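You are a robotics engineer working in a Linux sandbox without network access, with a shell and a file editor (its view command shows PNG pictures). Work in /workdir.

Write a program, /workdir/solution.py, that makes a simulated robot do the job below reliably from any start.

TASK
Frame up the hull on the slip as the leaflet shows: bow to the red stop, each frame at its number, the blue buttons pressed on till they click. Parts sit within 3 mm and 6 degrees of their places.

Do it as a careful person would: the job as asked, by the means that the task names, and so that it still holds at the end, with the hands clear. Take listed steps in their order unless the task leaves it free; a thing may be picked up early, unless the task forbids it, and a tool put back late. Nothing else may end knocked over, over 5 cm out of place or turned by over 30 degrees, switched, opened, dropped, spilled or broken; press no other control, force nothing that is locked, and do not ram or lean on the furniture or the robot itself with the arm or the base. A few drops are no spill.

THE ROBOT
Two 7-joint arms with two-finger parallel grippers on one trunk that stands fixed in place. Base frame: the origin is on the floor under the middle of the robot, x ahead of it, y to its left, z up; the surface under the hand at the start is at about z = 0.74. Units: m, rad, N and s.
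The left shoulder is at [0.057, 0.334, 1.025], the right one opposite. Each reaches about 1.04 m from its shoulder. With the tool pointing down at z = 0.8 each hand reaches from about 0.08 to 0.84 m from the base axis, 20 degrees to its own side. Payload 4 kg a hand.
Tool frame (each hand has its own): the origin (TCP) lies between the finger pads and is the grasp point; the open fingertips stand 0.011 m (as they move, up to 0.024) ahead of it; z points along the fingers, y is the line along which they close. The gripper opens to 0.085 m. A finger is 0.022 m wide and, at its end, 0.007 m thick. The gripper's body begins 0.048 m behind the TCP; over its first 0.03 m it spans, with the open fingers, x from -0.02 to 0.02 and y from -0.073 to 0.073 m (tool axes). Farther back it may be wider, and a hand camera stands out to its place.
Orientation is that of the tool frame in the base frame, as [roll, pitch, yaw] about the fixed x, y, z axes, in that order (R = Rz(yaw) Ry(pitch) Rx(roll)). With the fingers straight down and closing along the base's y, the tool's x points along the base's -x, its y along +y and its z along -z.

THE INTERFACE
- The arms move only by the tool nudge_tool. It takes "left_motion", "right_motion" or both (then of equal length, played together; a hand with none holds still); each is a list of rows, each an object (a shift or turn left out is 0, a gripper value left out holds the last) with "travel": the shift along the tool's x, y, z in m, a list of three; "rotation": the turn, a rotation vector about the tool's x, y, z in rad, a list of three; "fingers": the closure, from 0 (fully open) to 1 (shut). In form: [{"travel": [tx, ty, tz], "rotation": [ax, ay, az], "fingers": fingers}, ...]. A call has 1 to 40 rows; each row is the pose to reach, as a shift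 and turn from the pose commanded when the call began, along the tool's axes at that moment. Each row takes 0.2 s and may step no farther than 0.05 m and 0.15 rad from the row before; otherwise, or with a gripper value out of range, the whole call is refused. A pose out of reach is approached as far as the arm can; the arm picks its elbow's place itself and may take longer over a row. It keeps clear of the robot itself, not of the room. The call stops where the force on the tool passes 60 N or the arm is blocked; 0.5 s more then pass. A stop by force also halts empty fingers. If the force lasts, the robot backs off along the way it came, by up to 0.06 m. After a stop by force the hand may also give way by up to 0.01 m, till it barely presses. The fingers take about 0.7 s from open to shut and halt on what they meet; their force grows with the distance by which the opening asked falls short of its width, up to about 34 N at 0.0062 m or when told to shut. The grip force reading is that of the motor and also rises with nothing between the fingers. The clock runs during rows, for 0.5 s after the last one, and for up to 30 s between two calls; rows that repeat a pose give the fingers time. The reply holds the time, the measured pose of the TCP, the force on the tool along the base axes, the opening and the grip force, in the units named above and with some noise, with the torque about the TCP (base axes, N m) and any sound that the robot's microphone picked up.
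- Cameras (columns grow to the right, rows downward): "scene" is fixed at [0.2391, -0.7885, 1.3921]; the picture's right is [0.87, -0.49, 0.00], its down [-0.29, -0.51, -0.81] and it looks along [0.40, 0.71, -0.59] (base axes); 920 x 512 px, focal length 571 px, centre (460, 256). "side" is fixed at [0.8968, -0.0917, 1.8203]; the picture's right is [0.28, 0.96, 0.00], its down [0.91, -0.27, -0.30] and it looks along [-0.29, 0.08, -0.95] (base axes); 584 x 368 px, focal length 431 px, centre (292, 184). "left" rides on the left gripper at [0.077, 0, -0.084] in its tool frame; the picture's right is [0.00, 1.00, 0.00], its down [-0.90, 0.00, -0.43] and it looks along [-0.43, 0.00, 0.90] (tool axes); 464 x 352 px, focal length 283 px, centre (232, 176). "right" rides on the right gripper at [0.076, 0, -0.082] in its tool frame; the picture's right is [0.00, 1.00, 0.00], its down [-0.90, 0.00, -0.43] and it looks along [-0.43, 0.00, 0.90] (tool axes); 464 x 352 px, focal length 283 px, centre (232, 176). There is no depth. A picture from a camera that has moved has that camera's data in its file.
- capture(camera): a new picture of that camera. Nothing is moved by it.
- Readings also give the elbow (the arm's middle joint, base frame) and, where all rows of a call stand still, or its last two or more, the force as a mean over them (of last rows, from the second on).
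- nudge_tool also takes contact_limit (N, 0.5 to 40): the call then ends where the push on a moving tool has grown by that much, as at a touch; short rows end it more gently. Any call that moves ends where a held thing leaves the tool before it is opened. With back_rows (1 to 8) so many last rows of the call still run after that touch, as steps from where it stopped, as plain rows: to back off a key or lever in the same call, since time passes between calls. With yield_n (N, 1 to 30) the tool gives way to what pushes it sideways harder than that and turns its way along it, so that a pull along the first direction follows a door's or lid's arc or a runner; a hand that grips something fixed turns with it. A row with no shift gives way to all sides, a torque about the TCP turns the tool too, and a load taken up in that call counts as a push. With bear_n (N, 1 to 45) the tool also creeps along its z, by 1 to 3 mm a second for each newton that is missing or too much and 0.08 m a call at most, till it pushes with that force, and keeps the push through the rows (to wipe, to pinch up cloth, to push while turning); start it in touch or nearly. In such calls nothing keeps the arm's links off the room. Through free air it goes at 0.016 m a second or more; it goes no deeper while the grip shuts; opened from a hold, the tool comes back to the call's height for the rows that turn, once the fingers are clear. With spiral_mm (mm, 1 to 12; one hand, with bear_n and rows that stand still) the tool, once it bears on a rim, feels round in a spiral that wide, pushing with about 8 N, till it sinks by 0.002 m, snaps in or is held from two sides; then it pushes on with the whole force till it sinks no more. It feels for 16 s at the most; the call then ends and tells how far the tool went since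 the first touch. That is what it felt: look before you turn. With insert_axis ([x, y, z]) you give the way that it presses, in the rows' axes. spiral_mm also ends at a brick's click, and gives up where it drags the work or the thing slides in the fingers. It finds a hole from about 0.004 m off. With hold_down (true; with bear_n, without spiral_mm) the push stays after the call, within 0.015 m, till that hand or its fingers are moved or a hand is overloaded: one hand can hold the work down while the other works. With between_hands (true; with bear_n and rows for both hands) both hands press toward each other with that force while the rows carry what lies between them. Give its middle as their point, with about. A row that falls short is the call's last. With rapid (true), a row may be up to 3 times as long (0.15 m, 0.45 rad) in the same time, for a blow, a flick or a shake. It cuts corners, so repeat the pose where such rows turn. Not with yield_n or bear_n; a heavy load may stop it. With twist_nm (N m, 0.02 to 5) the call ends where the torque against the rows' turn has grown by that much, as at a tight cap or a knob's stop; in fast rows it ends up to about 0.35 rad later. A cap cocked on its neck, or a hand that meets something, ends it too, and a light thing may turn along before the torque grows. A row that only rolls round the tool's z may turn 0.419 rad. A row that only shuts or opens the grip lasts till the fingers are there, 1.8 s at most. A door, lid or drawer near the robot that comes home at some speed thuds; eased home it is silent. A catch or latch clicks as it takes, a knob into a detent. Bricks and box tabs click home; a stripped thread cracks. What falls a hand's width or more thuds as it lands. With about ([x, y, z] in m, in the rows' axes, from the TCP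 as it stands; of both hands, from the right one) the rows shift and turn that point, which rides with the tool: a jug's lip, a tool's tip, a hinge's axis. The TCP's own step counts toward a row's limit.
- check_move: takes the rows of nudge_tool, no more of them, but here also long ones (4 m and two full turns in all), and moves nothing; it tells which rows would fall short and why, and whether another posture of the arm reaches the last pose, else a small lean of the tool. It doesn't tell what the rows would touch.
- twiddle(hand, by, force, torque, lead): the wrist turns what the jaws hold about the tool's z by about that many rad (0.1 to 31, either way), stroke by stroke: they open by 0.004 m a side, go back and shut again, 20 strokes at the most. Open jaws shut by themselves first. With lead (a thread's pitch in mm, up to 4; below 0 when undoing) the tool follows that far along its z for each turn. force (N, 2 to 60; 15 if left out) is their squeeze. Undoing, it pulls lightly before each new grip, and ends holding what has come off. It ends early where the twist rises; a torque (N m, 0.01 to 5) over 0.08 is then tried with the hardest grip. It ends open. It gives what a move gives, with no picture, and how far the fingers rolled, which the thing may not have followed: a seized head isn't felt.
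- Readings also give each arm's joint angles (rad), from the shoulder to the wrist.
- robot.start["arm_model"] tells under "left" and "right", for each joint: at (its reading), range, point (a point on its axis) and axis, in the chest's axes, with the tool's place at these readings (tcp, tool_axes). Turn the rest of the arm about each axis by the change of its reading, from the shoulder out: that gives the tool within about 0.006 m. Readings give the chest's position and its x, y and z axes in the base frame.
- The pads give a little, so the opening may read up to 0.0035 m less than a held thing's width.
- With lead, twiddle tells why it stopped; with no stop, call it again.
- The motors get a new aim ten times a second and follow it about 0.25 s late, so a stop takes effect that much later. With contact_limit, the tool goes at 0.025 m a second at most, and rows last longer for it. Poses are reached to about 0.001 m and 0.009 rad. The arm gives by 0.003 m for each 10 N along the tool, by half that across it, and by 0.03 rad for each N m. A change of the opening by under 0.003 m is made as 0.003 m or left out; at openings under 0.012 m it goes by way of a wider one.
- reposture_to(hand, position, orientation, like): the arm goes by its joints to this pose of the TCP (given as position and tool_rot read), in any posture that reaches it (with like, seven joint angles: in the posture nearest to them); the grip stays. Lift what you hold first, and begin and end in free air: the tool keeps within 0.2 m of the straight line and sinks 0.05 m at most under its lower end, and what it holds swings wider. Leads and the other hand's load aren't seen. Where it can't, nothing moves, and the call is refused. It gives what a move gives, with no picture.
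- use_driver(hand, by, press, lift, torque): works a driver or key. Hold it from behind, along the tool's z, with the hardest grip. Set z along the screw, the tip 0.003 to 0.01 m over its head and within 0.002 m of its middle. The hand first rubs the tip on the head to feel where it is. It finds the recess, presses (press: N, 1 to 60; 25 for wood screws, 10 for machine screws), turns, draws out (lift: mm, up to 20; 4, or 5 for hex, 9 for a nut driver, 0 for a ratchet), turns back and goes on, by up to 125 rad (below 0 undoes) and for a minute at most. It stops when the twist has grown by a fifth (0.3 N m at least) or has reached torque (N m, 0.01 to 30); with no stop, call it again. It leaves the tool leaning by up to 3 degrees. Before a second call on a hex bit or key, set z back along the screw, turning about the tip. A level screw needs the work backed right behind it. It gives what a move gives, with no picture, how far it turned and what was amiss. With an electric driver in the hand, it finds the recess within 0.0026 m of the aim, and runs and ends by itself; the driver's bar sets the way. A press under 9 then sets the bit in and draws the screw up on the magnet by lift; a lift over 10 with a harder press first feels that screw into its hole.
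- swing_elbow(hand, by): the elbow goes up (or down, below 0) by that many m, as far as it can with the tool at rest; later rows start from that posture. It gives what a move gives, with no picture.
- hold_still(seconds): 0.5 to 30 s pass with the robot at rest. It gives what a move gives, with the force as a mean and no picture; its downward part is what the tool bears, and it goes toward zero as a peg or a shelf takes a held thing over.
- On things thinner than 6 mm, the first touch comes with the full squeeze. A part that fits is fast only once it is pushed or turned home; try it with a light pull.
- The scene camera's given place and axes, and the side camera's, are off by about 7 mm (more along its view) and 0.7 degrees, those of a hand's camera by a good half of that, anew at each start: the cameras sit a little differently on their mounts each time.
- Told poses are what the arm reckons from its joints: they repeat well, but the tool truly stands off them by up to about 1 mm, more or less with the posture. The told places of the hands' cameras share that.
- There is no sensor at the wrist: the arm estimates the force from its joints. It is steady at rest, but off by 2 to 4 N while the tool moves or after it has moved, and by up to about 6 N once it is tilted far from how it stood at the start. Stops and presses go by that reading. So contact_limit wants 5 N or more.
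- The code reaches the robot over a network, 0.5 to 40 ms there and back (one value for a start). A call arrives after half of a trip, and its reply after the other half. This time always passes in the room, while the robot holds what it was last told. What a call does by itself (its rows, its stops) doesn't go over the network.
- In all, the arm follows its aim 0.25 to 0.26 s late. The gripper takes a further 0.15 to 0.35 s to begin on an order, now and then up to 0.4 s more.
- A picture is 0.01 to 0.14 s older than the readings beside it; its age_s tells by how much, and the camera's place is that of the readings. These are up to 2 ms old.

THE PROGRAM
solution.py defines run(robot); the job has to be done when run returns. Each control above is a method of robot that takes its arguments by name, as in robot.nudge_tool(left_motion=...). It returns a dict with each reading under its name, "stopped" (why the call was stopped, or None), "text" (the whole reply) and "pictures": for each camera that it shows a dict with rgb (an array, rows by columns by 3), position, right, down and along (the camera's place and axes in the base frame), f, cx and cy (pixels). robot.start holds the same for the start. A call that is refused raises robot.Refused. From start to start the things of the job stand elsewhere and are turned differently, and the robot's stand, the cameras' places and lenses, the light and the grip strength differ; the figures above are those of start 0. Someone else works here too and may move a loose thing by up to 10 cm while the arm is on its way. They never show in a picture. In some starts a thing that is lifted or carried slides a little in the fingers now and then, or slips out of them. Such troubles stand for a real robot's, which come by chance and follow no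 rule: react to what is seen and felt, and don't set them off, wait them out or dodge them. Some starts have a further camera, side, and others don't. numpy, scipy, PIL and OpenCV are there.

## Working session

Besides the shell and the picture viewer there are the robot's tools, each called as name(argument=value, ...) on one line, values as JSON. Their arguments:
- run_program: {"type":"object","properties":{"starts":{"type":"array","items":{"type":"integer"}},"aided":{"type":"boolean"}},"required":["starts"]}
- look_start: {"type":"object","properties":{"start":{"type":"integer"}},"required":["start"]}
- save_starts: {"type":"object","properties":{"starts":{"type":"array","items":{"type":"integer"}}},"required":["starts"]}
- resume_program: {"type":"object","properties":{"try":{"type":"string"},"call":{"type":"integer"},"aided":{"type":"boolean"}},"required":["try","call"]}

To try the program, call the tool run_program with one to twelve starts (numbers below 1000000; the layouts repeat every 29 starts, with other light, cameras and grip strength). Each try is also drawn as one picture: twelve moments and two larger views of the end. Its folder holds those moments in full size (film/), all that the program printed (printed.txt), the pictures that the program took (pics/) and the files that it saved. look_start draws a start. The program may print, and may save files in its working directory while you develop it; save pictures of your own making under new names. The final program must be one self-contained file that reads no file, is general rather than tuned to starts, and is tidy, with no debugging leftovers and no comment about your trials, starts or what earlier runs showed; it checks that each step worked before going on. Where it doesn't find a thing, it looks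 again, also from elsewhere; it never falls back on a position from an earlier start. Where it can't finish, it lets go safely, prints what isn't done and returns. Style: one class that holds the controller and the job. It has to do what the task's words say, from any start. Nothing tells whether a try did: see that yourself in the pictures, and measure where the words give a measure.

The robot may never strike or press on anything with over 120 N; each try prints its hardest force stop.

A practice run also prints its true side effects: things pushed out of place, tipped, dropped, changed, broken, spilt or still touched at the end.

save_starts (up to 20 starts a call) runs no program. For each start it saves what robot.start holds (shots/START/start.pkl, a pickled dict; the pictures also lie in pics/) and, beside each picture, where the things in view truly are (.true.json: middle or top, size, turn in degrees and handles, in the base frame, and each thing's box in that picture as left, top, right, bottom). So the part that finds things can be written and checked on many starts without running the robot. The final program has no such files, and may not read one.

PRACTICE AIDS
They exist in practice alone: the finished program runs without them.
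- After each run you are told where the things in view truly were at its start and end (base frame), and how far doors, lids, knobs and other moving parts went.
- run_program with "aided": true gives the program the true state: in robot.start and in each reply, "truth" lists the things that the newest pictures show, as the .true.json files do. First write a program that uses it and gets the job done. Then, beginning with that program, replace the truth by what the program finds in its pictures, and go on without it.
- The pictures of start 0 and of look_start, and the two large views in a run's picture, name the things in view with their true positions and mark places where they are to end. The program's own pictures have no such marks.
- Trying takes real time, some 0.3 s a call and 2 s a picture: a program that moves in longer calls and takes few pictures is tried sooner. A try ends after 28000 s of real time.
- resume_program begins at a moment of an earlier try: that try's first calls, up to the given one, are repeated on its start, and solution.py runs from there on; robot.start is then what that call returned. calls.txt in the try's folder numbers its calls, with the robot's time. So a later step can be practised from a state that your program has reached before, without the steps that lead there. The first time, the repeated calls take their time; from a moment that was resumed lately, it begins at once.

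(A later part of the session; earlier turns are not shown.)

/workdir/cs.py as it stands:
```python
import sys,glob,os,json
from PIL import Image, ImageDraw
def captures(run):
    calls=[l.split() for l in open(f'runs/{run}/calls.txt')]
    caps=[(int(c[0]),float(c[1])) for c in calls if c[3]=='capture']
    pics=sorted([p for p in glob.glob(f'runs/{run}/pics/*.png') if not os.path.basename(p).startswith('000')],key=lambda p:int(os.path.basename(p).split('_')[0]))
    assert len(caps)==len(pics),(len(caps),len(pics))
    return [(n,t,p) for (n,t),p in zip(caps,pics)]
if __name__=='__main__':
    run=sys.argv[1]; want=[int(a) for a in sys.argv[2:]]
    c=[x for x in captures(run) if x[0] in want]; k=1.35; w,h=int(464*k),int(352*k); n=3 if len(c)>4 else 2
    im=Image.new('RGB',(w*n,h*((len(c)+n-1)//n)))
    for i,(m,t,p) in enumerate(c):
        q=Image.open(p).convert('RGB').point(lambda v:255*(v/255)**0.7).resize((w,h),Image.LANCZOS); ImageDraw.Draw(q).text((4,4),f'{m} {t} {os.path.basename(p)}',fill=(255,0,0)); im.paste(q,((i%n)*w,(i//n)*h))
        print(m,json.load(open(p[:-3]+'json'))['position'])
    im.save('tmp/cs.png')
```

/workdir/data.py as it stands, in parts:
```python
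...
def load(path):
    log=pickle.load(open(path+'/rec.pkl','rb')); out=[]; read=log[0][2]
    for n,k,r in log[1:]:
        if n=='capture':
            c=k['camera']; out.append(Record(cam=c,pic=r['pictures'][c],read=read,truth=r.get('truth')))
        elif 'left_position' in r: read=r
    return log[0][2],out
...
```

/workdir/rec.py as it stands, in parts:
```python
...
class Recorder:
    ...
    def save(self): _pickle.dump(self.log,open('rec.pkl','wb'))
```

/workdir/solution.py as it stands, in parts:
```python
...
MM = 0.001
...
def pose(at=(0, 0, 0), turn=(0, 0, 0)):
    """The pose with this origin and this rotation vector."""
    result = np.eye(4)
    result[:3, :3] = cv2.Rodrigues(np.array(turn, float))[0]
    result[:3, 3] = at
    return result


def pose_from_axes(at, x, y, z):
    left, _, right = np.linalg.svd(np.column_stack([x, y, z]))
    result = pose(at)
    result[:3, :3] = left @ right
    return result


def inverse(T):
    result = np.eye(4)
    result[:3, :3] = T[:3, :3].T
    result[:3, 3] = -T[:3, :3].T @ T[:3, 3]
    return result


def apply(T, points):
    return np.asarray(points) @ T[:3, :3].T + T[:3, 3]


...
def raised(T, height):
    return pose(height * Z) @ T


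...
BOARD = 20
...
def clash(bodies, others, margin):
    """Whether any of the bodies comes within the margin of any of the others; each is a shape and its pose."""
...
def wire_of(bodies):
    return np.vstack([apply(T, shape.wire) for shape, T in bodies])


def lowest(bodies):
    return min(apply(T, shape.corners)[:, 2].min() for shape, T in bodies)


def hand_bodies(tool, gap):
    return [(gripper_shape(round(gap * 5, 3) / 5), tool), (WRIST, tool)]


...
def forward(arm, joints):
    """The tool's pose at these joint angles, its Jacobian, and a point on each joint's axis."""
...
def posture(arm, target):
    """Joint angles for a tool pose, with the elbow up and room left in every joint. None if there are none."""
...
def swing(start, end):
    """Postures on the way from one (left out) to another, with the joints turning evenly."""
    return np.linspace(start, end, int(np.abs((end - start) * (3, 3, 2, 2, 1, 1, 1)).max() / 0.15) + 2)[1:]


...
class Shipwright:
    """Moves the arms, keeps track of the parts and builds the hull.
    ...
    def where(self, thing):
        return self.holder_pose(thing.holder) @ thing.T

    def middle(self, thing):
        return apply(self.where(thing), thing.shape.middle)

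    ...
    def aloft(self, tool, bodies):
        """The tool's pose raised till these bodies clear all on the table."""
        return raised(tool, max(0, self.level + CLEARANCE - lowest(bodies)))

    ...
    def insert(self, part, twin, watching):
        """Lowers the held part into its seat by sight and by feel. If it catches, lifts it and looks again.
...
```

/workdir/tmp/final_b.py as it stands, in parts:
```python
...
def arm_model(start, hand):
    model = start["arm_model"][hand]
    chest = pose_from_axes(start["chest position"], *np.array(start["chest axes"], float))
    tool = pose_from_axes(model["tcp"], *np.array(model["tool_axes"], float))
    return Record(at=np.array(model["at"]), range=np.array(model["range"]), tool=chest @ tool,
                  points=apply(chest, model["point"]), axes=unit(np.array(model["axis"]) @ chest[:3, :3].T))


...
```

```bash
cd /workdir && ls shots | head -3; cat > tmp/sw.py <<'EOF'
import sys,pickle,json,glob
sys.path.insert(0,'/workdir')
import numpy as np
import solution as S
from solution import *
from cs import captures
start=pickle.load(open(sorted(glob.glob('shots/*/start.pkl'))[0],'rb'))
class R: pass
r=R(); r.start=start
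w=Shipwright(r)
caps={n:p for n,t,p in captures('033_start1042')}
def tool(n):
    j=json.load(open(caps[n][:-3]+'json'))
    return pose_from_axes(j['position'],*(np.array(j[k]) for k in ('right','down','along')))@inverse(w.mounts['left'].T)
a,b=tool(521),tool(530)
np.set_printoptions(precision=3,suppress=True,linewidth=150)
print(a,b,sep='\n')
level=0.7565-0.01
w.slip.T=pose((0.587,0.065,0.763+0.005),(0,0,-np.pi/2))
print('BOARD',BOARD,'level',w.level)
a=pose((0.357-a[0,3],0,0))@a
A=w.aloft(raised(a,-0.05),hand_bodies(raised(a,-0.05),0.016)); B=w.aloft(b,hand_bodies(b,0.016))
print(A[:3,3],B[:3,3])
arm=w.arms['left']
ja,jb=posture(arm,A),posture(arm,B)
print(ja,jb,sep='\n')
for j in swing(ja,jb)[::3]:
    T,_,pts=forward(arm,j)
    bodies=hand_bodies(T,0.016); wire=wire_of(bodies); low=wire[wire[:,2].argmin()]
    print(T[:3,3],'z',T[:3,2],'low',low,'wrist',pts[5])
EOF
python tmp/sw.py; grep -n "^WRIST" -B3 -A6 solution.py; grep -n "def gripper_shape" -A32 solution.py
```

```text
0
1
10
[[ 0.871 -0.012  0.492  0.342]
 [-0.012 -1.    -0.004 -0.179]
 [ 0.492 -0.002 -0.871  0.79 ]
 [ 0.     0.     0.     1.   ]]
[[-0.005  1.    -0.006  0.586]
 [ 0.502 -0.002 -0.865  0.215]
 [-0.865 -0.007 -0.502  0.885]
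 [ 0.     0.     0.     1.   ]]
BOARD 20 level 0.748
[ 0.357 -0.179  0.907] [0.586 0.215 0.939]
[ 1.293  0.68   0.001  1.477  0.631  0.926 -1.649]
[-0.284  0.843 -0.     1.461 -0.994  1.418 -0.812]
[ 0.37  -0.158  0.9  ] z [ 0.457  0.037 -0.889] low [ 0.374 -0.173  0.876] wrist [ 0.229 -0.17   1.175]
[ 0.4   -0.098  0.877] z [ 0.318  0.14  -0.938] low [ 0.403 -0.111  0.852] wrist [ 0.302 -0.142  1.168]
[ 0.417 -0.045  0.86 ] z [ 0.154  0.188 -0.97 ] low [ 0.422 -0.056  0.833] wrist [ 0.37  -0.103  1.16 ]
[ 0.426 -0.     0.847] z [-0.017  0.174 -0.985] low [ 0.429 -0.011  0.821] wrist [ 0.432 -0.054  1.152]
[0.432 0.035 0.841] z [-0.174  0.101 -0.98 ] low [0.441 0.029 0.815] wrist [0.486 0.003 1.144]
[0.439 0.061 0.841] z [-0.298 -0.025 -0.954] low [0.446 0.054 0.814] wrist [0.531 0.069 1.137]
[0.451 0.082 0.848] z [-0.373 -0.189 -0.909] low [0.458 0.075 0.821] wrist [0.566 0.14  1.129]
[0.471 0.101 0.86 ] z [-0.387 -0.373 -0.843] low [0.477 0.091 0.834] wrist [0.591 0.217 1.121]
[0.499 0.124 0.878] z [-0.338 -0.557 -0.759] low [0.506 0.111 0.853] wrist [0.603 0.296 1.113]
[0.533 0.154 0.901] z [-0.228 -0.717 -0.658] low [0.581 0.266 0.866] wrist [0.604 0.377 1.105]
[0.572 0.197 0.929] z [-0.068 -0.837 -0.543] low [0.601 0.309 0.878] wrist [0.593 0.457 1.097]
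269-                       prism(circle(0, 0, 50, 8), -360, -110), prism(rectangle(0, 95, -50, 50), -220, -160)])
270-
271-
272:WRIST = wrist_shape()
273-LEAFLET = make_shape([prism([(-10, 0), (146, 272), (170, 272), (180, 0)], -222, 222, "xz", "white")], spacing=0.1)
274-WALL = make_shape([prism(rectangle(-400, 400, 690, 900), 0, 600, stuff="grey")], spacing=0.1)
275-MAT = make_shape([prism(rectangle(*np.outer(MAT_HALF, (-1, 1)).flat), -MAT_THICKNESS, 0, stuff="green")],
276-                 spacing=6 * MM)
277-SLIP = slip_shape()
278-KEEL = keel_shape()
246:def gripper_shape(gap):
247-    """Pads, fingers, links and body, in the tool's axes. Its plain edges are the pads' sharp ones."""
248-    inner, tip = gap / MM / 2, fingertip(gap) / MM
249-    pad = PAD + (0, tip)
250-    elbow = np.array([(62, -66), (67, -79), (68, -90)])
251-    elbow = [np.interp(inner, (2, 25, 42.5), column) for column in elbow.T]
252-    solids = []
253-    for side in (-1, 1):
254-        def layer(outline, start, end, stuff=None):
255-            return prism(outline, *sorted((side * (inner + start), side * (inner + end))), "xz", stuff)
256-        links = [(inner + 1, tip - 39), (inner + 13, tip - 39), (inner + 28, tip - 45), elbow, (6, -90)]
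257-        solids += [layer(pad, 0, 1.6, "black"), layer(pad, 1.6, 7, "grey"),
258-                   layer(rectangle(-7.5, 7.5, tip - 40, tip - 6), 7, 13),
259-                   prism(np.array(links) * (side, 1), -14, 14, "yz")]
260-    shape = make_shape([*solids, prism(rectangle(-40, 40, -150, -48), -20, 20, "yz")])
261-    x, y, z = shape.points.T / MM
262-    shape.plain = np.where(shape.stuff == "grey", x > 10.5, (np.abs(y) < inner + 0.1) & (x < 5) & (z > tip - 37))
263-    return shape
264-
265-
266-def wrist_shape():
267-    """The hand's camera, the wrist and the housing on it, in the tool's axes."""
268-    return make_shape([prism(rectangle(20, 104, -24, 24), -115, -68, stuff="grey"),
269-                       prism(circle(0, 0, 50, 8), -360, -110), prism(rectangle(0, 95, -50, 50), -220, -160)])
270-
271-
272-WRIST = wrist_shape()
273-LEAFLET = make_shape([prism([(-10, 0), (146, 272), (170, 272), (180, 0)], -222, 222, "xz", "white")], spacing=0.1)
274-WALL = make_shape([prism(rectangle(-400, 400, 690, 900), 0, 600, stuff="grey")], spacing=0.1)
275-MAT = make_shape([prism(rectangle(*np.outer(MAT_HALF, (-1, 1)).flat), -MAT_THICKNESS, 0, stuff="green")],
276-                 spacing=6 * MM)
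277-SLIP = slip_shape()
278-KEEL = keel_shape()
```

```bash
cd /workdir && cat >> tmp/sw.py <<'EOF'
print('--- clearance')
w.mat.T[2,3]=0.743; w.slip.T=pose((0.587,0.065,0.763),(0,0,-np.pi/2))
print('level',w.level, 'true slip middle z 0.763')
w.keel.holder='slip'
for p in w.parts:
    if p.kind!='button':
        p.holder='slip' if p is w.keel else 'keel'; p.T=p.seat; p.seated=True
for p in w.parts[:1]+w.parts[-4:-2]: print(p.name,w.middle(p), apply(w.where(p),p.shape.corners)[:,2].max())
obs=[(p.shape,w.where(p)) for p in w.parts if p.kind!='button']
A=w.aloft(raised(a,-0.05),hand_bodies(raised(a,-0.05),0.016)); B=w.aloft(b,hand_bodies(b,0.016))
ja,jb=posture(arm,A),posture(arm,B)
for j in swing(ja,jb)[::2]:
    T,_,pts=forward(arm,j)
    bodies=hand_bodies(T,0.016)
    m=next((m for m in range(0,80,2) if clash(bodies,obs,m*MM)),99)
    print(T[:3,3],'lowest',round(lowest(bodies),3),'clearance',m)
EOF
python tmp/sw.py | sed -n '/--- clear/,$p'; sed -n 1119,1121p solution.py
```

```text
--- clearance
level 0.743 true slip middle z 0.763
keel [0.587 0.057 0.8  ] 0.838
aft deck [0.587 0.146 0.834] 0.844
fore deck [ 0.587 -0.023  0.834] 0.844
[ 0.37  -0.158  0.895] lowest 0.871 clearance 99
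[ 0.392 -0.117  0.88 ] lowest 0.854 clearance 99
[ 0.407 -0.079  0.866] lowest 0.84 clearance 99
[ 0.418 -0.044  0.855] lowest 0.829 clearance 99
[ 0.424 -0.013  0.846] lowest 0.82 clearance 74
[0.428 0.014 0.84 ] lowest 0.814 clearance 62
[0.432 0.036 0.836] lowest 0.81 clearance 54
[0.436 0.054 0.836] lowest 0.809 clearance 36
[0.442 0.07  0.838] lowest 0.811 clearance 30
[0.45  0.083 0.843] lowest 0.816 clearance 26
[0.462 0.095 0.85 ] lowest 0.824 clearance 24
[0.478 0.109 0.861] lowest 0.835 clearance 20
[0.498 0.124 0.873] lowest 0.848 clearance 22
[0.521 0.143 0.888] lowest 0.859 clearance 30
[0.546 0.167 0.905] lowest 0.865 clearance 38
[0.572 0.197 0.924] lowest 0.873 clearance 60
    def level(self):
        return self.mat.T[2, 3]
```

```bash
cd /workdir && cat >> tmp/sw.py <<'EOF'
w.mat.T[2,3]=0.748
B=w.aloft(b,hand_bodies(b,0.016))
np.set_printoptions(precision=5); print(repr(B))
EOF
python tmp/sw.py | tail -4; cp tmp/final_b.py solution.py; cat >> solution.py <<'EOF'


def run(robot):
    np.set_printoptions(precision=3, suppress=True, linewidth=160)
    def tell(tag):
        r = robot.capture(camera="scene")
        for t in r.get("truth", []):
            if any(k in str(t) for k in ("slip", "keel", "button")):
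                print(tag, {k: t[k] for k in t if k not in ("box", "size", "handles")})
        print(tag, r["left_position"], r["left_tool_rot"], r["left_joint angles"], r["left_finger_gap"], r["left_contact_force"])
        robot.capture(camera="left")
    tell("before")
    B = pose_from_axes((0.586, 0.215, 0.939), (-0.005, 0.502, -0.865), (1, -0.002, -0.007), (-0.006, -0.865, -0.502))
    arm = arm_model(robot.start, "left")
    joints = posture(arm, B)
    print("like", joints)
    r = robot.reposture_to(hand="left", position=list(B[:3, 3]),
                           orientation=list(Rotation.from_matrix(B[:3, :3]).as_euler("xyz")), like=list(joints))
    print(r["text"][:600])
    tell("after")
EOF
```

```text
array([[-0.00468,  0.99997, -0.00551,  0.5856 ],
       [ 0.50239, -0.00242, -0.86464,  0.21493],
       [-0.86463, -0.00681, -0.50237,  0.93892],
       [ 0.     ,  0.     ,  0.     ,  1.     ]])
```

resume_program(try="033_start1042", call=526, aided=true)

```text
start 1042: the program crashed; ended at 1021 s after 1 calls; force stops 0; side effects: deck button is still touched; picture: runs/034_start1042/film.png
truly, at the start (base frame, m): building slip middle [0.587, 0.065, 0.763], turned -90.0 degrees; keel middle [0.479, 0.062, 0.785], turned -90.0 degrees; hull frame middle [0.453, 0.414, 0.773], turned -90.0 degrees; hull frame middle [0.577, 0.371, 0.773], turned -90.0 degrees; hull frame middle [0.453, 0.328, 0.773], turned -90.0 degrees; hull frame middle [0.577, 0.457, 0.773], turned -90.0 degrees; hull frame middle [0.577, 0.328, 0.773], turned -90.0 degrees; hull frame middle [0.453, 0.371, 0.773], turned -90.0 degrees; hull frame middle [0.577, 0.414, 0.773], turned -90.0 degrees; hull frame middle [0.453, 0.457, 0.773], turned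 -90.0 degrees; stringer middle [0.355, 0.023, 0.748], turned -89.0 degrees; stringer middle [0.439, 0.07, 0.756], turned -90.0 degrees; aft deck middle [0.473, -0.253, 0.765], turned -90.0 degrees; fore deck middle [0.636, -0.326, 0.763], turned -170.0 degrees; deck button middle [0.357, -0.179, 0.748], turned -93.0 degrees; deck button middle [0.375, -0.316, 0.755], turned -160.0 degrees
truly, at the end (base frame, m): building slip middle [0.587, 0.065, 0.763], turned -90.0 degrees; keel middle [0.587, 0.057, 0.805], turned -90.0 degrees; hull frame middle [0.587, 0.217, 0.805], turned -90.0 degrees; hull frame middle [0.587, 0.179, 0.805], turned -90.0 degrees; hull frame middle [0.587, 0.141, 0.805], turned -90.0 degrees; hull frame middle [0.587, 0.103, 0.805], turned -90.0 degrees; hull frame middle [0.587, 0.065, 0.805], turned -90.0 degrees; hull frame middle [0.587, 0.027, 0.805], turned -90.0 degrees; hull frame middle [0.587, -0.011, 0.805], turned -90.0 degrees; hull frame middle [0.587, -0.049, 0.805], turned -90.0 degrees; stringer middle [0.563, 0.084, 0.822], turned -90.0 degrees; stringer middle [0.611, 0.084, 0.822], turned -90.0 degrees; aft deck middle [0.587, 0.146, 0.839], turned -90.0 degrees; fore deck middle [0.587, -0.024, 0.839], turned -90.0 degrees; deck button middle [0.357, -0.179, 0.891], turned -94.0 degrees; deck button middle [0.375, -0.316, 0.755], turned -160.0 degrees
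before {'name': 'building slip', 'centre': [0.587, 0.065, 0.763], 'yaw': -90.0, 'tilt': 0, 'foot_top_z': [0.748, 0.778]}
before {'name': 'keel', 'centre': [0.587, 0.057, 0.805], 'yaw': -90.0, 'tilt': 0, 'foot_top_z': [0.768, 0.843]}
before {'name': 'deck button', 'centre': [0.357, -0.179, 0.891], 'yaw': -94.0, 'tilt': 87, 'foot_top_z': [0.879, 0.903]}
before {'name': 'deck button', 'centre': [0.375, -0.316, 0.755], 'yaw': -160.0, 'tilt': 0, 'foot_top_z': [0.748, 0.763]}
Traceback (most recent call last):
  File "solution.py", line 2311, in run
    tell("before")
    ~~~~^^^^^^^^^^
  File "solution.py", line 2309, in tell
    print(tag, r["left_position"], r["left_tool_rot"], r["left_joint angles"], r["left_finger_gap"], r["left_contact_force"])
               ~^^^^^^^^^^^^^^^^^
KeyError: 'left_position'
```

```bash
cd /workdir && sed -i 's/        print(tag, r\["left_position"\], r\["left_tool_rot"\]/        r = robot.hold_still(seconds=0.5); print(tag, r["left_position"], r["left_tool_rot"]/' solution.py && tail -20 solution.py | head -12
```

```text
def run(robot):
    np.set_printoptions(precision=3, suppress=True, linewidth=160)
    def tell(tag):
        r = robot.capture(camera="scene")
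        for t in r.get("truth", []):
            if any(k in str(t) for k in ("slip", "keel", "button")):
                print(tag, {k: t[k] for k in t if k not in ("box", "size", "handles")})
        r = robot.hold_still(seconds=0.5); print(tag, r["left_position"], r["left_tool_rot"], r["left_joint angles"], r["left_finger_gap"], r["left_contact_force"])
        robot.capture(camera="left")
    tell("before")
```

resume_program(try="033_start1042", call=526, aided=true)

```text
start 1042: the program ran to its end; ended at 1029 s after 7 calls; force stops 0; side effects: deck button is still touched; picture: runs/035_start1042/film.png
truly, at the start (base frame, m): building slip middle [0.587, 0.065, 0.763], turned -90.0 degrees; keel middle [0.479, 0.062, 0.785], turned -90.0 degrees; hull frame middle [0.453, 0.414, 0.773], turned -90.0 degrees; hull frame middle [0.577, 0.371, 0.773], turned -90.0 degrees; hull frame middle [0.453, 0.328, 0.773], turned -90.0 degrees; hull frame middle [0.577, 0.457, 0.773], turned -90.0 degrees; hull frame middle [0.577, 0.328, 0.773], turned -90.0 degrees; hull frame middle [0.453, 0.371, 0.773], turned -90.0 degrees; hull frame middle [0.577, 0.414, 0.773], turned -90.0 degrees; hull frame middle [0.453, 0.457, 0.773], turned -90.0 degrees; stringer middle [0.355, 0.023, 0.748], turned -89.0 degrees; stringer middle [0.439, 0.07, 0.756], turned -90.0 degrees; aft deck middle [0.473, -0.253, 0.765], turned -90.0 degrees; fore deck middle [0.636, -0.326, 0.763], turned -170.0 degrees; deck button middle [0.357, -0.179, 0.748], turned -93.0 degrees; deck button middle [0.375, -0.316, 0.755], turned -160.0 degrees
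truly, at the end (base frame, m): building slip middle [0.587, 0.065, 0.763], turned -90.0 degrees; keel middle [0.587, 0.057, 0.805], turned -90.0 degrees; aft deck middle [0.587, 0.146, 0.839], turned -90.0 degrees; fore deck middle [0.587, -0.024, 0.839], turned -90.0 degrees; deck button middle [0.585, 0.197, 0.924], turned -27.0 degrees; deck button middle [0.375, -0.316, 0.755], turned -160.0 degrees; hull project board middle [0.515, 0.065, 0.75], turned -90.0 degrees; hull leaflet middle [0.84, 0.036, 0.873], turned -91.0 degrees; tray middle [0.61, -0.56, 0.755], turned -90.0 degrees; dabber middle [0.62, -0.71, 0.77], turned -90.0 degrees
before {'name': 'building slip', 'centre': [0.587, 0.065, 0.763], 'yaw': -90.0, 'tilt': 0, 'foot_top_z': [0.748, 0.778]}
before {'name': 'keel', 'centre': [0.587, 0.057, 0.805], 'yaw': -90.0, 'tilt': 0, 'foot_top_z': [0.768, 0.843]}
before {'name': 'deck button', 'centre': [0.357, -0.179, 0.891], 'yaw': -94.0, 'tilt': 87, 'foot_top_z': [0.879, 0.903]}
before {'name': 'deck button', 'centre': [0.375, -0.316, 0.755], 'yaw': -160.0, 'tilt': 0, 'foot_top_z': [0.748, 0.763]}
before [0.3431, -0.1793, 0.9097] [-3.141, -0.513, -0.03] [1.316, 0.668, 0.003, 1.496, 0.628, 0.923, -1.656] 0.0168 [3.1, 0.8, -0.4]
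like [-0.285  0.844 -0.     1.458 -0.994  1.42  -0.814]
clock: 1027.8
left_position: [0.5855, 0.2152, 0.9387]
left_tool_rot: [-3.133, 1.044, 1.575]
left_contact_force: [-0.2, -0.1, -0.9]
left_wrist_torque: [0.04, 0.22, -0.08]
left_finger_gap: 0.0168
left_grip_force: 26.3
left_joint angles: [-0.298, 0.846, -0.026, 1.457, -0.979, 1.405, -0.82]
left_elbow: [0.359, 0.428, 1.3041]
right_position: [0.3598, -0.5596, 1.0198]
right_tool_rot: [3.14, -0.004, -0.002]
right_contact_force: [-1.3, 0.5, 0.1]
right_wrist_torque: [0.15, -0.09, -0.03]
right_finger_gap: 0.0848
right_grip_force: 0.1
right_joint angles: [-0.62, 0.194, 0.045, 1.73, -0.01, 1.215, 0.667]
r
after {'name': 'building slip', 'centre': [0.587, 0.065, 0.763], 'yaw': -90.0, 'tilt': 0, 'foot_top_z': [0.748, 0.778]}
after {'name': 'keel', 'centre': [0.587, 0.057, 0.805], 'yaw': -90.0, 'tilt': 0, 'foot_top_z': [0.768, 0.843]}
after {'name': 'deck button', 'centre': [0.585, 0.197, 0.924], 'yaw': -27.0, 'tilt': 2, 'foot_top_z': [0.916, 0.932]}
after {'name': 'deck button', 'centre': [0.375, -0.316, 0.755], 'yaw': -160.0, 'tilt': 0, 'foot_top_z': [0.748, 0.763]}
after [0.5854, 0.2149, 0.9389] [-3.135, 1.044, 1.572] [-0.298, 0.845, -0.026, 1.457, -0.979, 1.405, -0.82] 0.0168 [-0.3, -0.2, -0.8]
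```

```bash
cd /workdir && cp tmp/final_b.py solution.py && cat >> tmp/sw.py <<'EOF'
print('--- right')
np.set_printoptions(precision=4)
j=json.load(open(caps[531][:-3]+'json'))
C=pose_from_axes(j['position'],*(np.array(j[k]) for k in ('right','down','along')))@inverse(w.mounts['right'].T)
print(repr(C))
w.slip.T=pose((0.587,0.065,0.768),(0,0,-np.pi/2))
obs=[(p.shape,w.where(p)) for p in w.parts if p.kind!='button']
arm=w.arms['right']; ja=np.array([-0.62, 0.194, 0.045, 1.73, -0.01, 1.215, 0.667]); jb=posture(arm,C); print(jb)
for j in swing(ja,jb)[::3]:
    T,_,pts=forward(arm,j)
    bodies=hand_bodies(T,0.085)
    m=next((m for m in range(0,80,2) if clash(bodies,obs,m*MM)),99)
    print(T[:3,3],'lowest',round(lowest(bodies),3),'clearance',m)
EOF
python tmp/sw.py | sed -n '/--- right/,$p'; sed -n 1861,1891p solution.py
```

```text
--- right
array([[ 0.1474, -0.9858, -0.0801,  0.605 ],
       [-0.8537, -0.1677,  0.493 ,  0.0867],
       [-0.4994, -0.0043, -0.8663,  0.9843],
       [ 0.    ,  0.    ,  0.    ,  1.    ]])
[ 0.4316  0.8525  0.0007  0.8746 -0.524   1.2978 -1.7193]
[ 0.3874 -0.5469  1.0196] lowest 1.009 clearance 99
[ 0.4649 -0.4971  1.0187] lowest 1.005 clearance 99
[ 0.5329 -0.4287  1.0161] lowest 0.998 clearance 99
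[ 0.5872 -0.3438  1.0121] lowest 0.991 clearance 99
[ 0.624  -0.2456  1.0067] lowest 0.984 clearance 99
[ 0.6405 -0.138   1.0003] lowest 0.978 clearance 99
[ 0.6347 -0.0256  0.993 ] lowest 0.974 clearance 99
[0.6056 0.0867 0.9851] lowest 0.973 clearance 99
    def watching_poses(self, hand, part):
        """Tool poses from which the free hand's camera sees the held part well, the best first."""
        at, covers = self.where(part), hand_bodies(self.tool(other(hand)), self.gap(other(hand))) + self.obstacles()
        target, points = self.middle(part) - part.depth / 3 * Z, apply(at, part.shape.points[::5])
        rated = []
        for azimuth, slant, distance in itertools.product(range(0, 360, 20), (55, 42), (0.27, 0.34)):
            camera = vantage(target, azimuth, slant, distance)
            facing = abs(at[:3, 1] @ camera[:3, 2]) if part.kind in ("keel", "frame", "stringer") else 0.7
            tool = camera @ inverse(self.mounts[hand].T)
            joints = posture(self.arms[hand], tool)
            if joints is None or facing < 0.3:
                continue
            if self.arms_apart(hand, joints, self.joints(other(hand))) > ARM_WIDTH + 0.06:
                hidden = np.any([blocked(shape, T, points, camera[:3, 3]) for shape, T in covers], axis=0).mean()
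                effort = strain(joints) - side_of(hand) * np.sin(azimuth * DEG)
                rated.append((3 * hidden - min(facing, 0.7) + 3 * distance + 0.3 * effort, tool))
        return [tool for _, tool in sorted(rated, key=lambda one: one[0])]

    def watch(self, hand, part):
        """Brings the free hand to where it sees the held part and stays clear of the other hand's way up and down."""
        workers = [raised(self.tool(other(hand)), height) for height in (-0.08, -0.04, 0, 0.04)]
        ways = [body for worker in workers for body in self.carried(other(hand), worker)]
        for tool in self.watching_poses(hand, part):
            if not clash(hand_bodies(tool, OPEN), ways, 0.03) and self.can_travel(hand, tool):
                self.travel(hand, tool)
                self.fingers(hand, OPEN)
                return True
        return False

    # ------------------------------------------------------------ taking, handing over and setting down
```

```bash
cd /workdir && cp tmp/final_b.py solution.py; cat >> solution.py <<'EOF'


def run(robot):
    np.set_printoptions(precision=3, suppress=True, linewidth=160)
    def tell(tag):
        r = robot.capture(camera="scene")
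        for t in r.get("truth", []):
            if any(k in str(t) for k in ("slip", "keel", "button")):
                print(tag, {k: t[k] for k in t if k not in ("box", "size", "handles")})
        r = robot.hold_still(seconds=0.5)
        print(tag, r["left_position"], r["left_tool_rot"], r["left_joint angles"], r["left_finger_gap"], r["left_contact_force"])
        robot.capture(camera="left")
        return r
    print(robot.start["text"][:330], robot.start["stopped"])
    r = tell("before")
    T = pose(r["left_position"], Rotation.from_euler("xyz", r["left_tool_rot"]).as_rotvec())
    rows = [{"travel": list(T[:3, :3].T @ (0, 0, -d))} for d in (0.027, 0.054, 0.054)]
    r = robot.nudge_tool(left_motion=rows, contact_limit=8)
    print(r["stopped"])
    tell("after")
EOF
```

```text
(no output)
```

resume_program(try="033_start1042", call=527, aided=true)

```text
start 1042: the program ran to its end; ended at 1032 s after 7 calls; force stops 0; side effects: deck button is still touched; picture: runs/036_start1042/film.png
truly, at the start (base frame, m): building slip middle [0.587, 0.065, 0.763], turned -90.0 degrees; keel middle [0.479, 0.062, 0.785], turned -90.0 degrees; hull frame middle [0.453, 0.414, 0.773], turned -90.0 degrees; hull frame middle [0.577, 0.371, 0.773], turned -90.0 degrees; hull frame middle [0.453, 0.328, 0.773], turned -90.0 degrees; hull frame middle [0.577, 0.457, 0.773], turned -90.0 degrees; hull frame middle [0.577, 0.328, 0.773], turned -90.0 degrees; hull frame middle [0.453, 0.371, 0.773], turned -90.0 degrees; hull frame middle [0.577, 0.414, 0.773], turned -90.0 degrees; hull frame middle [0.453, 0.457, 0.773], turned -90.0 degrees; stringer middle [0.355, 0.023, 0.748], turned -89.0 degrees; stringer middle [0.439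, 0.07, 0.756], turned -90.0 degrees; aft deck middle [0.473, -0.253, 0.765], turned -90.0 degrees; fore deck middle [0.636, -0.326, 0.763], turned -170.0 degrees; deck button middle [0.357, -0.179, 0.748], turned -93.0 degrees; deck button middle [0.375, -0.316, 0.755], turned -160.0 degrees
truly, at the end (base frame, m): building slip middle [0.587, 0.065, 0.763], turned -90.0 degrees; keel middle [0.587, 0.057, 0.805], turned -90.0 degrees; hull frame middle [0.587, 0.217, 0.805], turned -90.0 degrees; aft deck middle [0.587, 0.146, 0.839], turned -90.0 degrees; fore deck middle [0.587, -0.024, 0.839], turned -90.0 degrees; deck button middle [0.587, 0.198, 0.871], turned -27.0 degrees; deck button middle [0.375, -0.316, 0.755], turned -160.0 degrees; hull project board middle [0.515, 0.065, 0.75], turned -90.0 degrees; hull leaflet middle [0.84, 0.036, 0.873], turned -91.0 degrees; tray middle [0.61, -0.56, 0.755], turned -90.0 degrees; dabber middle [0.62, -0.71, 0.77], turned -90.0 degrees
clock: 1026.7
left_position: [0.5881, 0.2167, 0.9395]
left_tool_rot: [-3.138, 1.044, 1.573]
left_contact_force: [0.9, -0.8, -1.0]
left_wrist_torque: [0.0, 0.22, -0.19]
left_finger_gap: 0.0168
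left_grip_force: 26.2
left_joint angles: [-0.295, 0.846, -0.016, 1.45, -0.986, 1.412, -0.819]
left_elbow: [0.3598, 0.427, 1.3032]
right_po None
before {'name': 'building slip', 'centre': [0.587, 0.065, 0.763], 'yaw': -90.0, 'tilt': 0, 'foot_top_z': [0.748, 0.778]}
before {'name': 'keel', 'centre': [0.587, 0.057, 0.805], 'yaw': -90.0, 'tilt': 0, 'foot_top_z': [0.768, 0.843]}
before {'name': 'deck button', 'centre': [0.588, 0.199, 0.925], 'yaw': -27.0, 'tilt': 2, 'foot_top_z': [0.917, 0.933]}
before {'name': 'deck button', 'centre': [0.375, -0.316, 0.755], 'yaw': -160.0, 'tilt': 0, 'foot_top_z': [0.748, 0.763]}
before [0.588, 0.2162, 0.9395] [-3.138, 1.044, 1.573] [-0.295, 0.846, -0.017, 1.45, -0.986, 1.412, -0.819] 0.0168 [0.9, -0.7, -1.0]
None
after {'name': 'building slip', 'centre': [0.587, 0.065, 0.763], 'yaw': -90.0, 'tilt': 0, 'foot_top_z': [0.748, 0.778]}
after {'name': 'keel', 'centre': [0.587, 0.057, 0.805], 'yaw': -90.0, 'tilt': 0, 'foot_top_z': [0.768, 0.843]}
after {'name': 'deck button', 'centre': [0.587, 0.198, 0.871], 'yaw': -27.0, 'tilt': 2, 'foot_top_z': [0.863, 0.879]}
after {'name': 'deck button', 'centre': [0.375, -0.316, 0.755], 'yaw': -160.0, 'tilt': 0, 'foot_top_z': [0.748, 0.763]}
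after [0.5874, 0.216, 0.8859] [-3.138, 1.044, 1.573] [-0.298, 0.937, -0.023, 1.47, -0.998, 1.349, -0.728] 0.0168 [1.8, -0.6, 0.4]
```

```bash
cd /workdir && cat > solution.py <<'EOF'
def run(robot):
    print(robot.start["text"][:200], robot.start["stopped"])
    r = robot.capture(camera="scene")
    for t in r.get("truth", []):
        if any(k in str(t) for k in ("slip", "keel", "button")):
            print({k: t[k] for k in t if k not in ("box", "size", "handles")})
    robot.capture(camera="left")
EOF
```

```text
(no output)
```

resume_program(try="033_start1042", call=528, aided=true)

```text
start 1042: the program ran to its end; ended at 1030 s after 2 calls; force stops 0; side effects: deck button is still touched; picture: runs/037_start1042/film.png
truly, at the start (base frame, m): building slip middle [0.587, 0.065, 0.763], turned -90.0 degrees; keel middle [0.479, 0.062, 0.785], turned -90.0 degrees; hull frame middle [0.453, 0.414, 0.773], turned -90.0 degrees; hull frame middle [0.577, 0.371, 0.773], turned -90.0 degrees; hull frame middle [0.453, 0.328, 0.773], turned -90.0 degrees; hull frame middle [0.577, 0.457, 0.773], turned -90.0 degrees; hull frame middle [0.577, 0.328, 0.773], turned -90.0 degrees; hull frame middle [0.453, 0.371, 0.773], turned -90.0 degrees; hull frame middle [0.577, 0.414, 0.773], turned -90.0 degrees; hull frame middle [0.453, 0.457, 0.773], turned -90.0 degrees; stringer middle [0.355, 0.023, 0.748], turned -89.0 degrees; stringer middle [0.439, 0.07, 0.756], turned -90.0 degrees; aft deck middle [0.473, -0.253, 0.765], turned -90.0 degrees; fore deck middle [0.636, -0.326, 0.763], turned -170.0 degrees; deck button middle [0.357, -0.179, 0.748], turned -93.0 degrees; deck button middle [0.375, -0.316, 0.755], turned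 -160.0 degrees
truly, at the end (base frame, m): building slip middle [0.587, 0.065, 0.763], turned -90.0 degrees; keel middle [0.587, 0.057, 0.805], turned -90.0 degrees; hull frame middle [0.587, 0.217, 0.805], turned -90.0 degrees; aft deck middle [0.587, 0.146, 0.839], turned -90.0 degrees; fore deck middle [0.587, -0.024, 0.839], turned -90.0 degrees; deck button middle [0.586, 0.198, 0.87], turned -27.0 degrees; deck button middle [0.375, -0.316, 0.755], turned -160.0 degrees; hull project board middle [0.515, 0.065, 0.75], turned -90.0 degrees; hull leaflet middle [0.84, 0.036, 0.873], turned -91.0 degrees; tray middle [0.61, -0.56, 0.755], turned -90.0 degrees; dabber middle [0.62, -0.71, 0.77], turned -90.0 degrees
clock: 1029.6
left_position: [0.5865, 0.2157, 0.885]
left_tool_rot: [-3.138, 1.044, 1.573]
left_contact_force: [0.6, -1.3, -0.4]
left_wrist_torque: [0.01, 0.26, -0.09]
left_finger_gap: 0.0168
left_gri None
{'name': 'building slip', 'centre': [0.587, 0.065, 0.763], 'yaw': -90.0, 'tilt': 0, 'foot_top_z': [0.748, 0.778]}
{'name': 'keel', 'centre': [0.587, 0.057, 0.805], 'yaw': -90.0, 'tilt': 0, 'foot_top_z': [0.768, 0.843]}
{'name': 'deck button', 'centre': [0.586, 0.198, 0.87], 'yaw': -27.0, 'tilt': 2, 'foot_top_z': [0.862, 0.878]}
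{'name': 'deck button', 'centre': [0.375, -0.316, 0.755], 'yaw': -160.0, 'tilt': 0, 'foot_top_z': [0.748, 0.763]}
```

resume_program(try="033_start1042", call=529, aided=true)

```text
start 1042: the program ran to its end; ended at 1037 s after 2 calls; force stops 0; side effects: deck button is still touched; picture: runs/038_start1042/film.png
truly, at the start (base frame, m): building slip middle [0.587, 0.065, 0.763], turned -90.0 degrees; keel middle [0.479, 0.062, 0.785], turned -90.0 degrees; hull frame middle [0.453, 0.414, 0.773], turned -90.0 degrees; hull frame middle [0.577, 0.371, 0.773], turned -90.0 degrees; hull frame middle [0.453, 0.328, 0.773], turned -90.0 degrees; hull frame middle [0.577, 0.457, 0.773], turned -90.0 degrees; hull frame middle [0.577, 0.328, 0.773], turned -90.0 degrees; hull frame middle [0.453, 0.371, 0.773], turned -90.0 degrees; hull frame middle [0.577, 0.414, 0.773], turned -90.0 degrees; hull frame middle [0.453, 0.457, 0.773], turned -90.0 degrees; stringer middle [0.355, 0.023, 0.748], turned -89.0 degrees; stringer middle [0.439, 0.07, 0.756], turned -90.0 degrees; aft deck middle [0.473, -0.253, 0.765], turned -90.0 degrees; fore deck middle [0.636, -0.326, 0.763], turned -170.0 degrees; deck button middle [0.357, -0.179, 0.748], turned -93.0 degrees; deck button middle [0.375, -0.316, 0.755], turned -160.0 degrees
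truly, at the end (base frame, m): building slip middle [0.587, 0.065, 0.763], turned -90.0 degrees; keel middle [0.587, 0.057, 0.805], turned -90.0 degrees; hull frame middle [0.587, 0.217, 0.805], turned -90.0 degrees; aft deck middle [0.587, 0.146, 0.839], turned -90.0 degrees; fore deck middle [0.587, -0.024, 0.839], turned -90.0 degrees; deck button middle [0.586, 0.198, 0.871], turned -27.0 degrees; deck button middle [0.375, -0.316, 0.755], turned -160.0 degrees; hull project board middle [0.515, 0.065, 0.75], turned -90.0 degrees; hull leaflet middle [0.84, 0.036, 0.873], turned -91.0 degrees
clock: 1037.3
left_position: [0.5865, 0.2157, 0.8852]
left_tool_rot: [-3.138, 1.044, 1.573]
left_contact_force: [0.3, -1.6, -0.3]
left_wrist_torque: [0.05, 0.15, -0.03]
left_finger_gap: 0.0168
left_gr None
{'name': 'building slip', 'centre': [0.587, 0.065, 0.763], 'yaw': -90.0, 'tilt': 0, 'foot_top_z': [0.748, 0.778]}
{'name': 'keel', 'centre': [0.587, 0.057, 0.805], 'yaw': -90.0, 'tilt': 0, 'foot_top_z': [0.768, 0.843]}
{'name': 'deck button', 'centre': [0.586, 0.198, 0.871], 'yaw': -27.0, 'tilt': 2, 'foot_top_z': [0.863, 0.878]}
{'name': 'deck button', 'centre': [0.375, -0.316, 0.755], 'yaw': -160.0, 'tilt': 0, 'foot_top_z': [0.748, 0.763]}
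```

```bash
cd /workdir && ls runs/038_start1042/pics; python -c "
from PIL import Image
import glob
from cs import captures
c={n:p for n,t,p in captures('033_start1042')}
ps=[c[530],sorted(glob.glob('runs/038_start1042/pics/*left.png'))[-1],c[538]]
im=Image.new('RGB',(626*3,475))
for i,p in enumerate(ps): im.paste(Image.open(p).convert('RGB').point(lambda v:255*(v/255)**0.7).resize((626,475),Image.LANCZOS),(626*i,0))
im.save('tmp/chk.png'); print(ps)"
```

```text
580_scene.json
580_scene.png
581_left.json
581_left.png
['runs/033_start1042/pics/578_left.png', 'runs/038_start1042/pics/581_left.png', 'runs/033_start1042/pics/587_left.png']
```

View /workdir/tmp/chk.png

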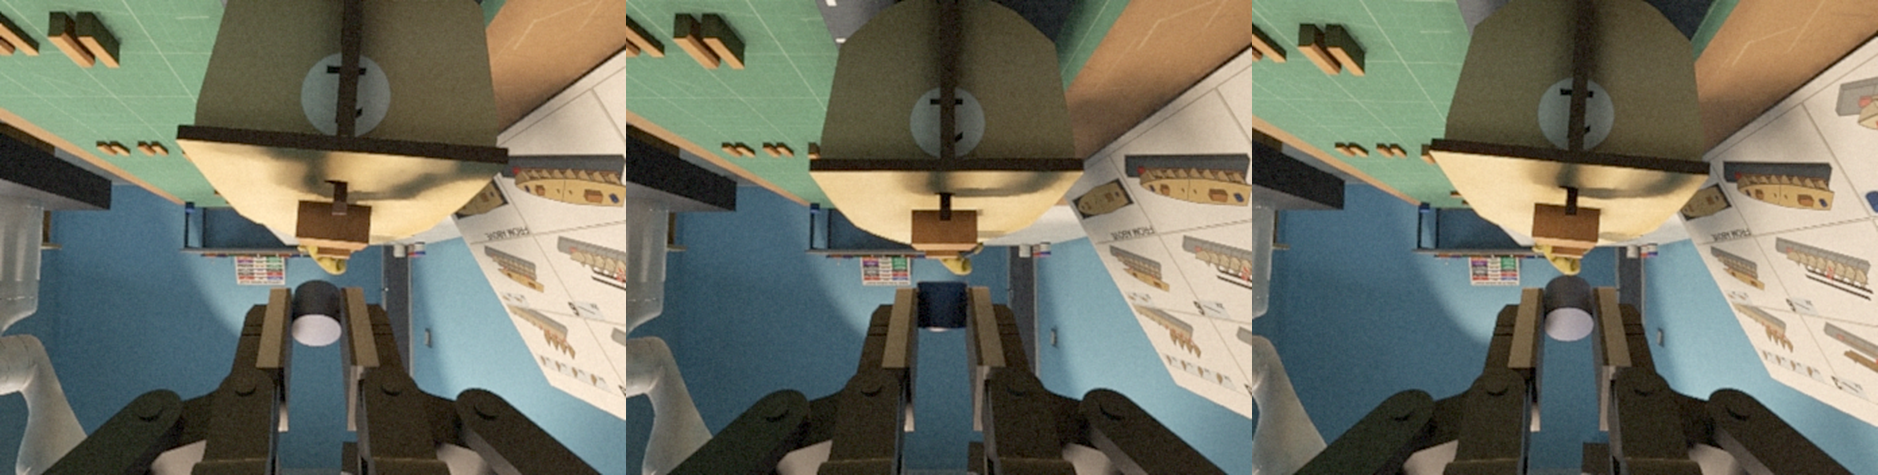

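```bash
cd /workdir && ls runs/035_start1042/film; python -c "
from PIL import Image
import glob
ps=sorted(glob.glob('runs/035_start1042/film/*.png'))
im=Image.new('RGB',(480*4,420*3))
for i,p in enumerate(ps): im.paste(Image.open(p).convert('RGB').crop((250,60,490,270)).point(lambda v:255*(v/255)**0.7).resize((480,420),Image.LANCZOS),(480*(i%4),420*(i//4)))
im.save('tmp/chk.png')"
```

```text
00_1020s.png
01_1020s.png
02_1021s.png
03_1021s.png
04_1021s.png
05_1021s.png
06_1028s.png
07_1028s.png
08_1028s.png
09_1028s.png
10_1029s.png
11_1029s.png
```

View /workdir/tmp/chk.png

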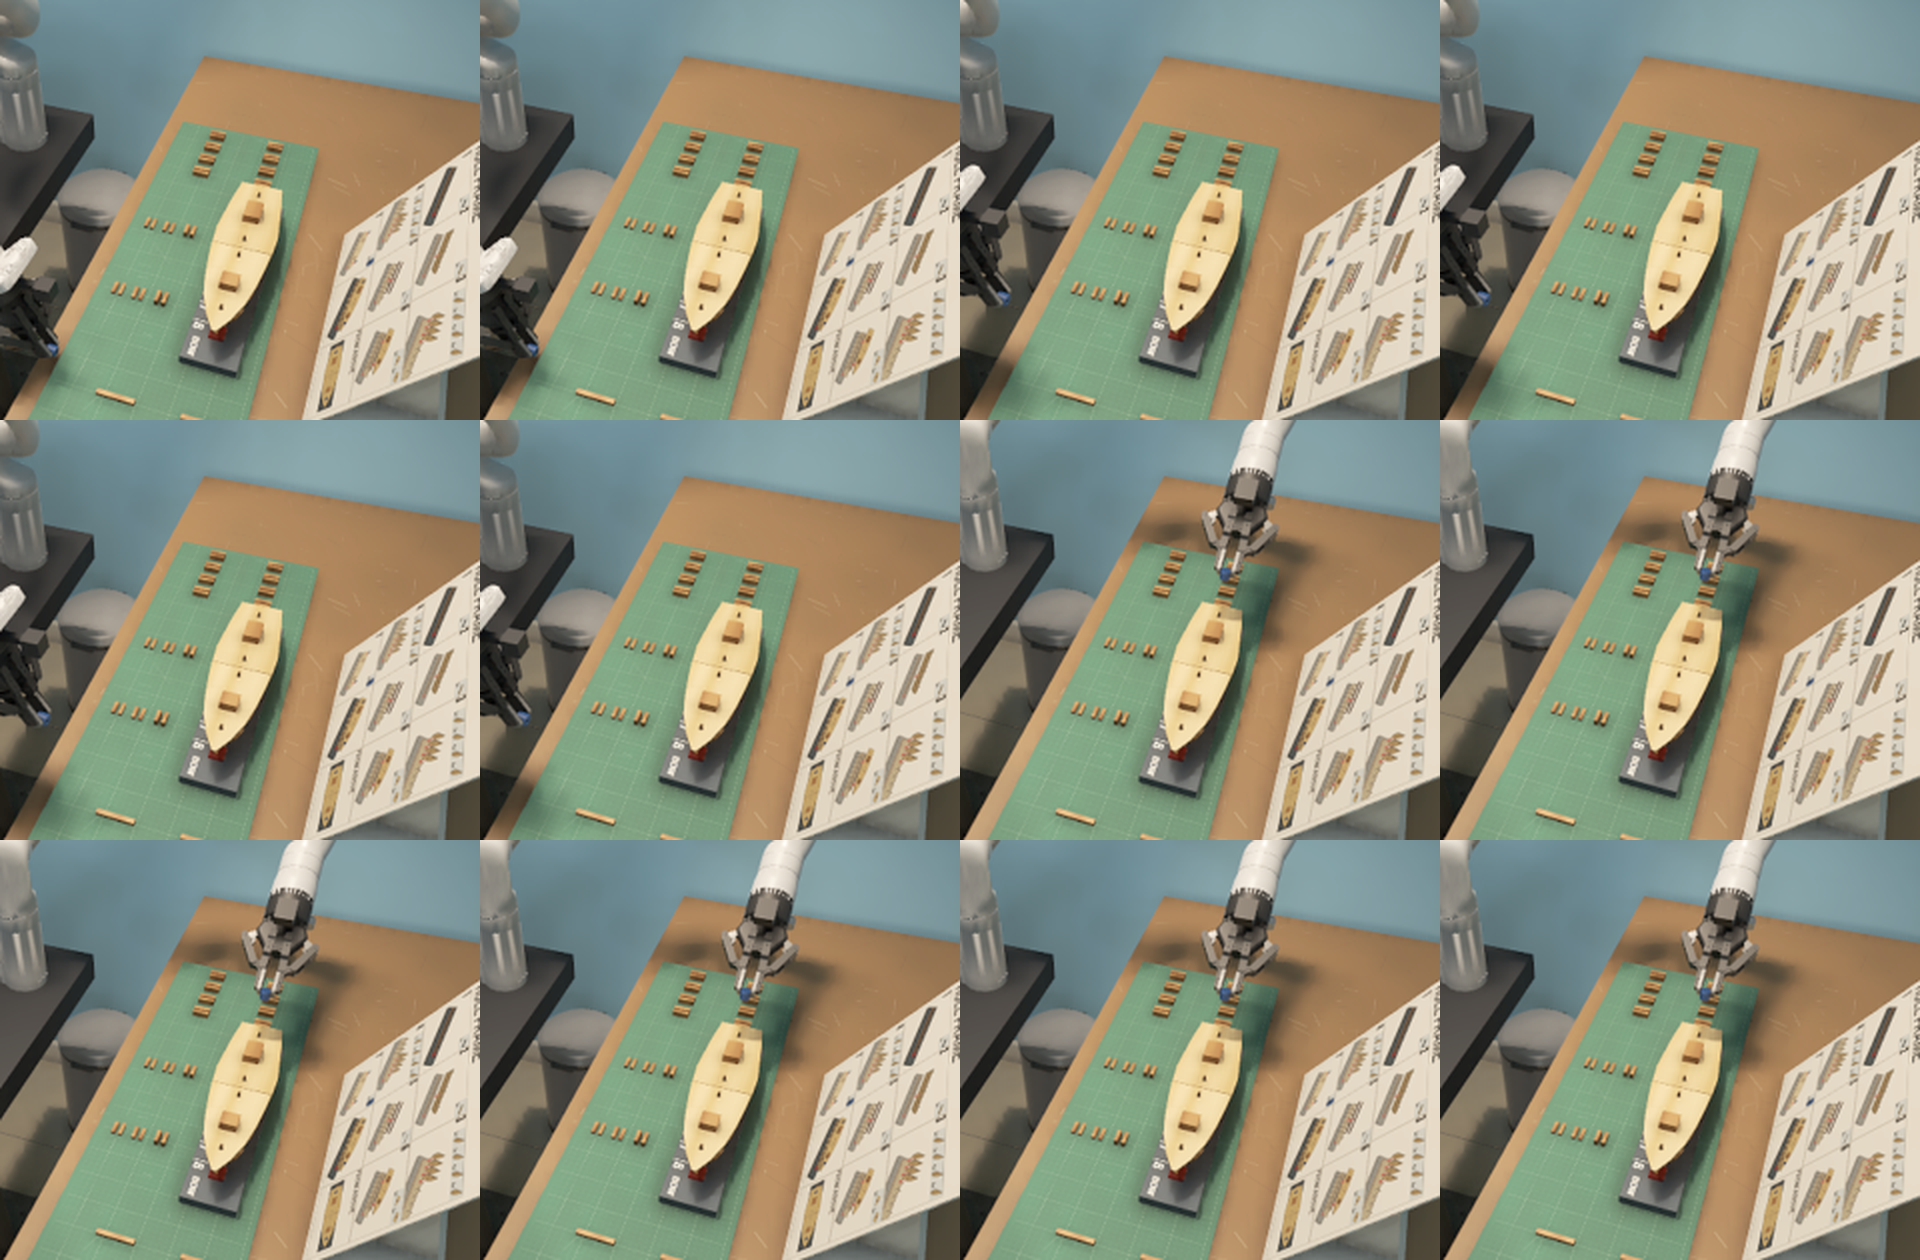

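```bash
cd /workdir && cp tmp/final_b.py solution.py; cat >> solution.py <<'EOF'


def run(robot):
    s = robot.start
    there = dict(position=[0.5881, 0.2167, 0.9395], orientation=[-3.138, 1.044, 1.573], like=[-0.285, 0.844, 0, 1.458, -0.994, 1.42, -0.814])
    home = dict(position=list(s["left_position"]), orientation=list(s["left_tool_rot"]), like=list(s["left_joint angles"]))
    clock = s["clock"]
    for k in range(14):
        goal = dict(home if k % 2 else there)
        if k > 5:
            goal["position"] = list(np.array(goal["position"]) - (0, 0, 0.004 * (k // 2 - 2)))
        try:
            r = robot.reposture_to(hand="left", **goal)
        except robot.Refused as e:
            print(k, "refused", e)
            continue
        t = robot.capture(camera="scene")["truth"]
        print(k, round(r["clock"] - clock, 1), r["stopped"], r["left_joint angles"],
              [(x["centre"], x["yaw"], x["tilt"]) for x in t if x["name"] == "building slip"],
              [x["tilt"] for x in t if x["name"] in ("keel", "deck button")])
        clock = r["clock"]
EOF
```

```text
(no output)
```

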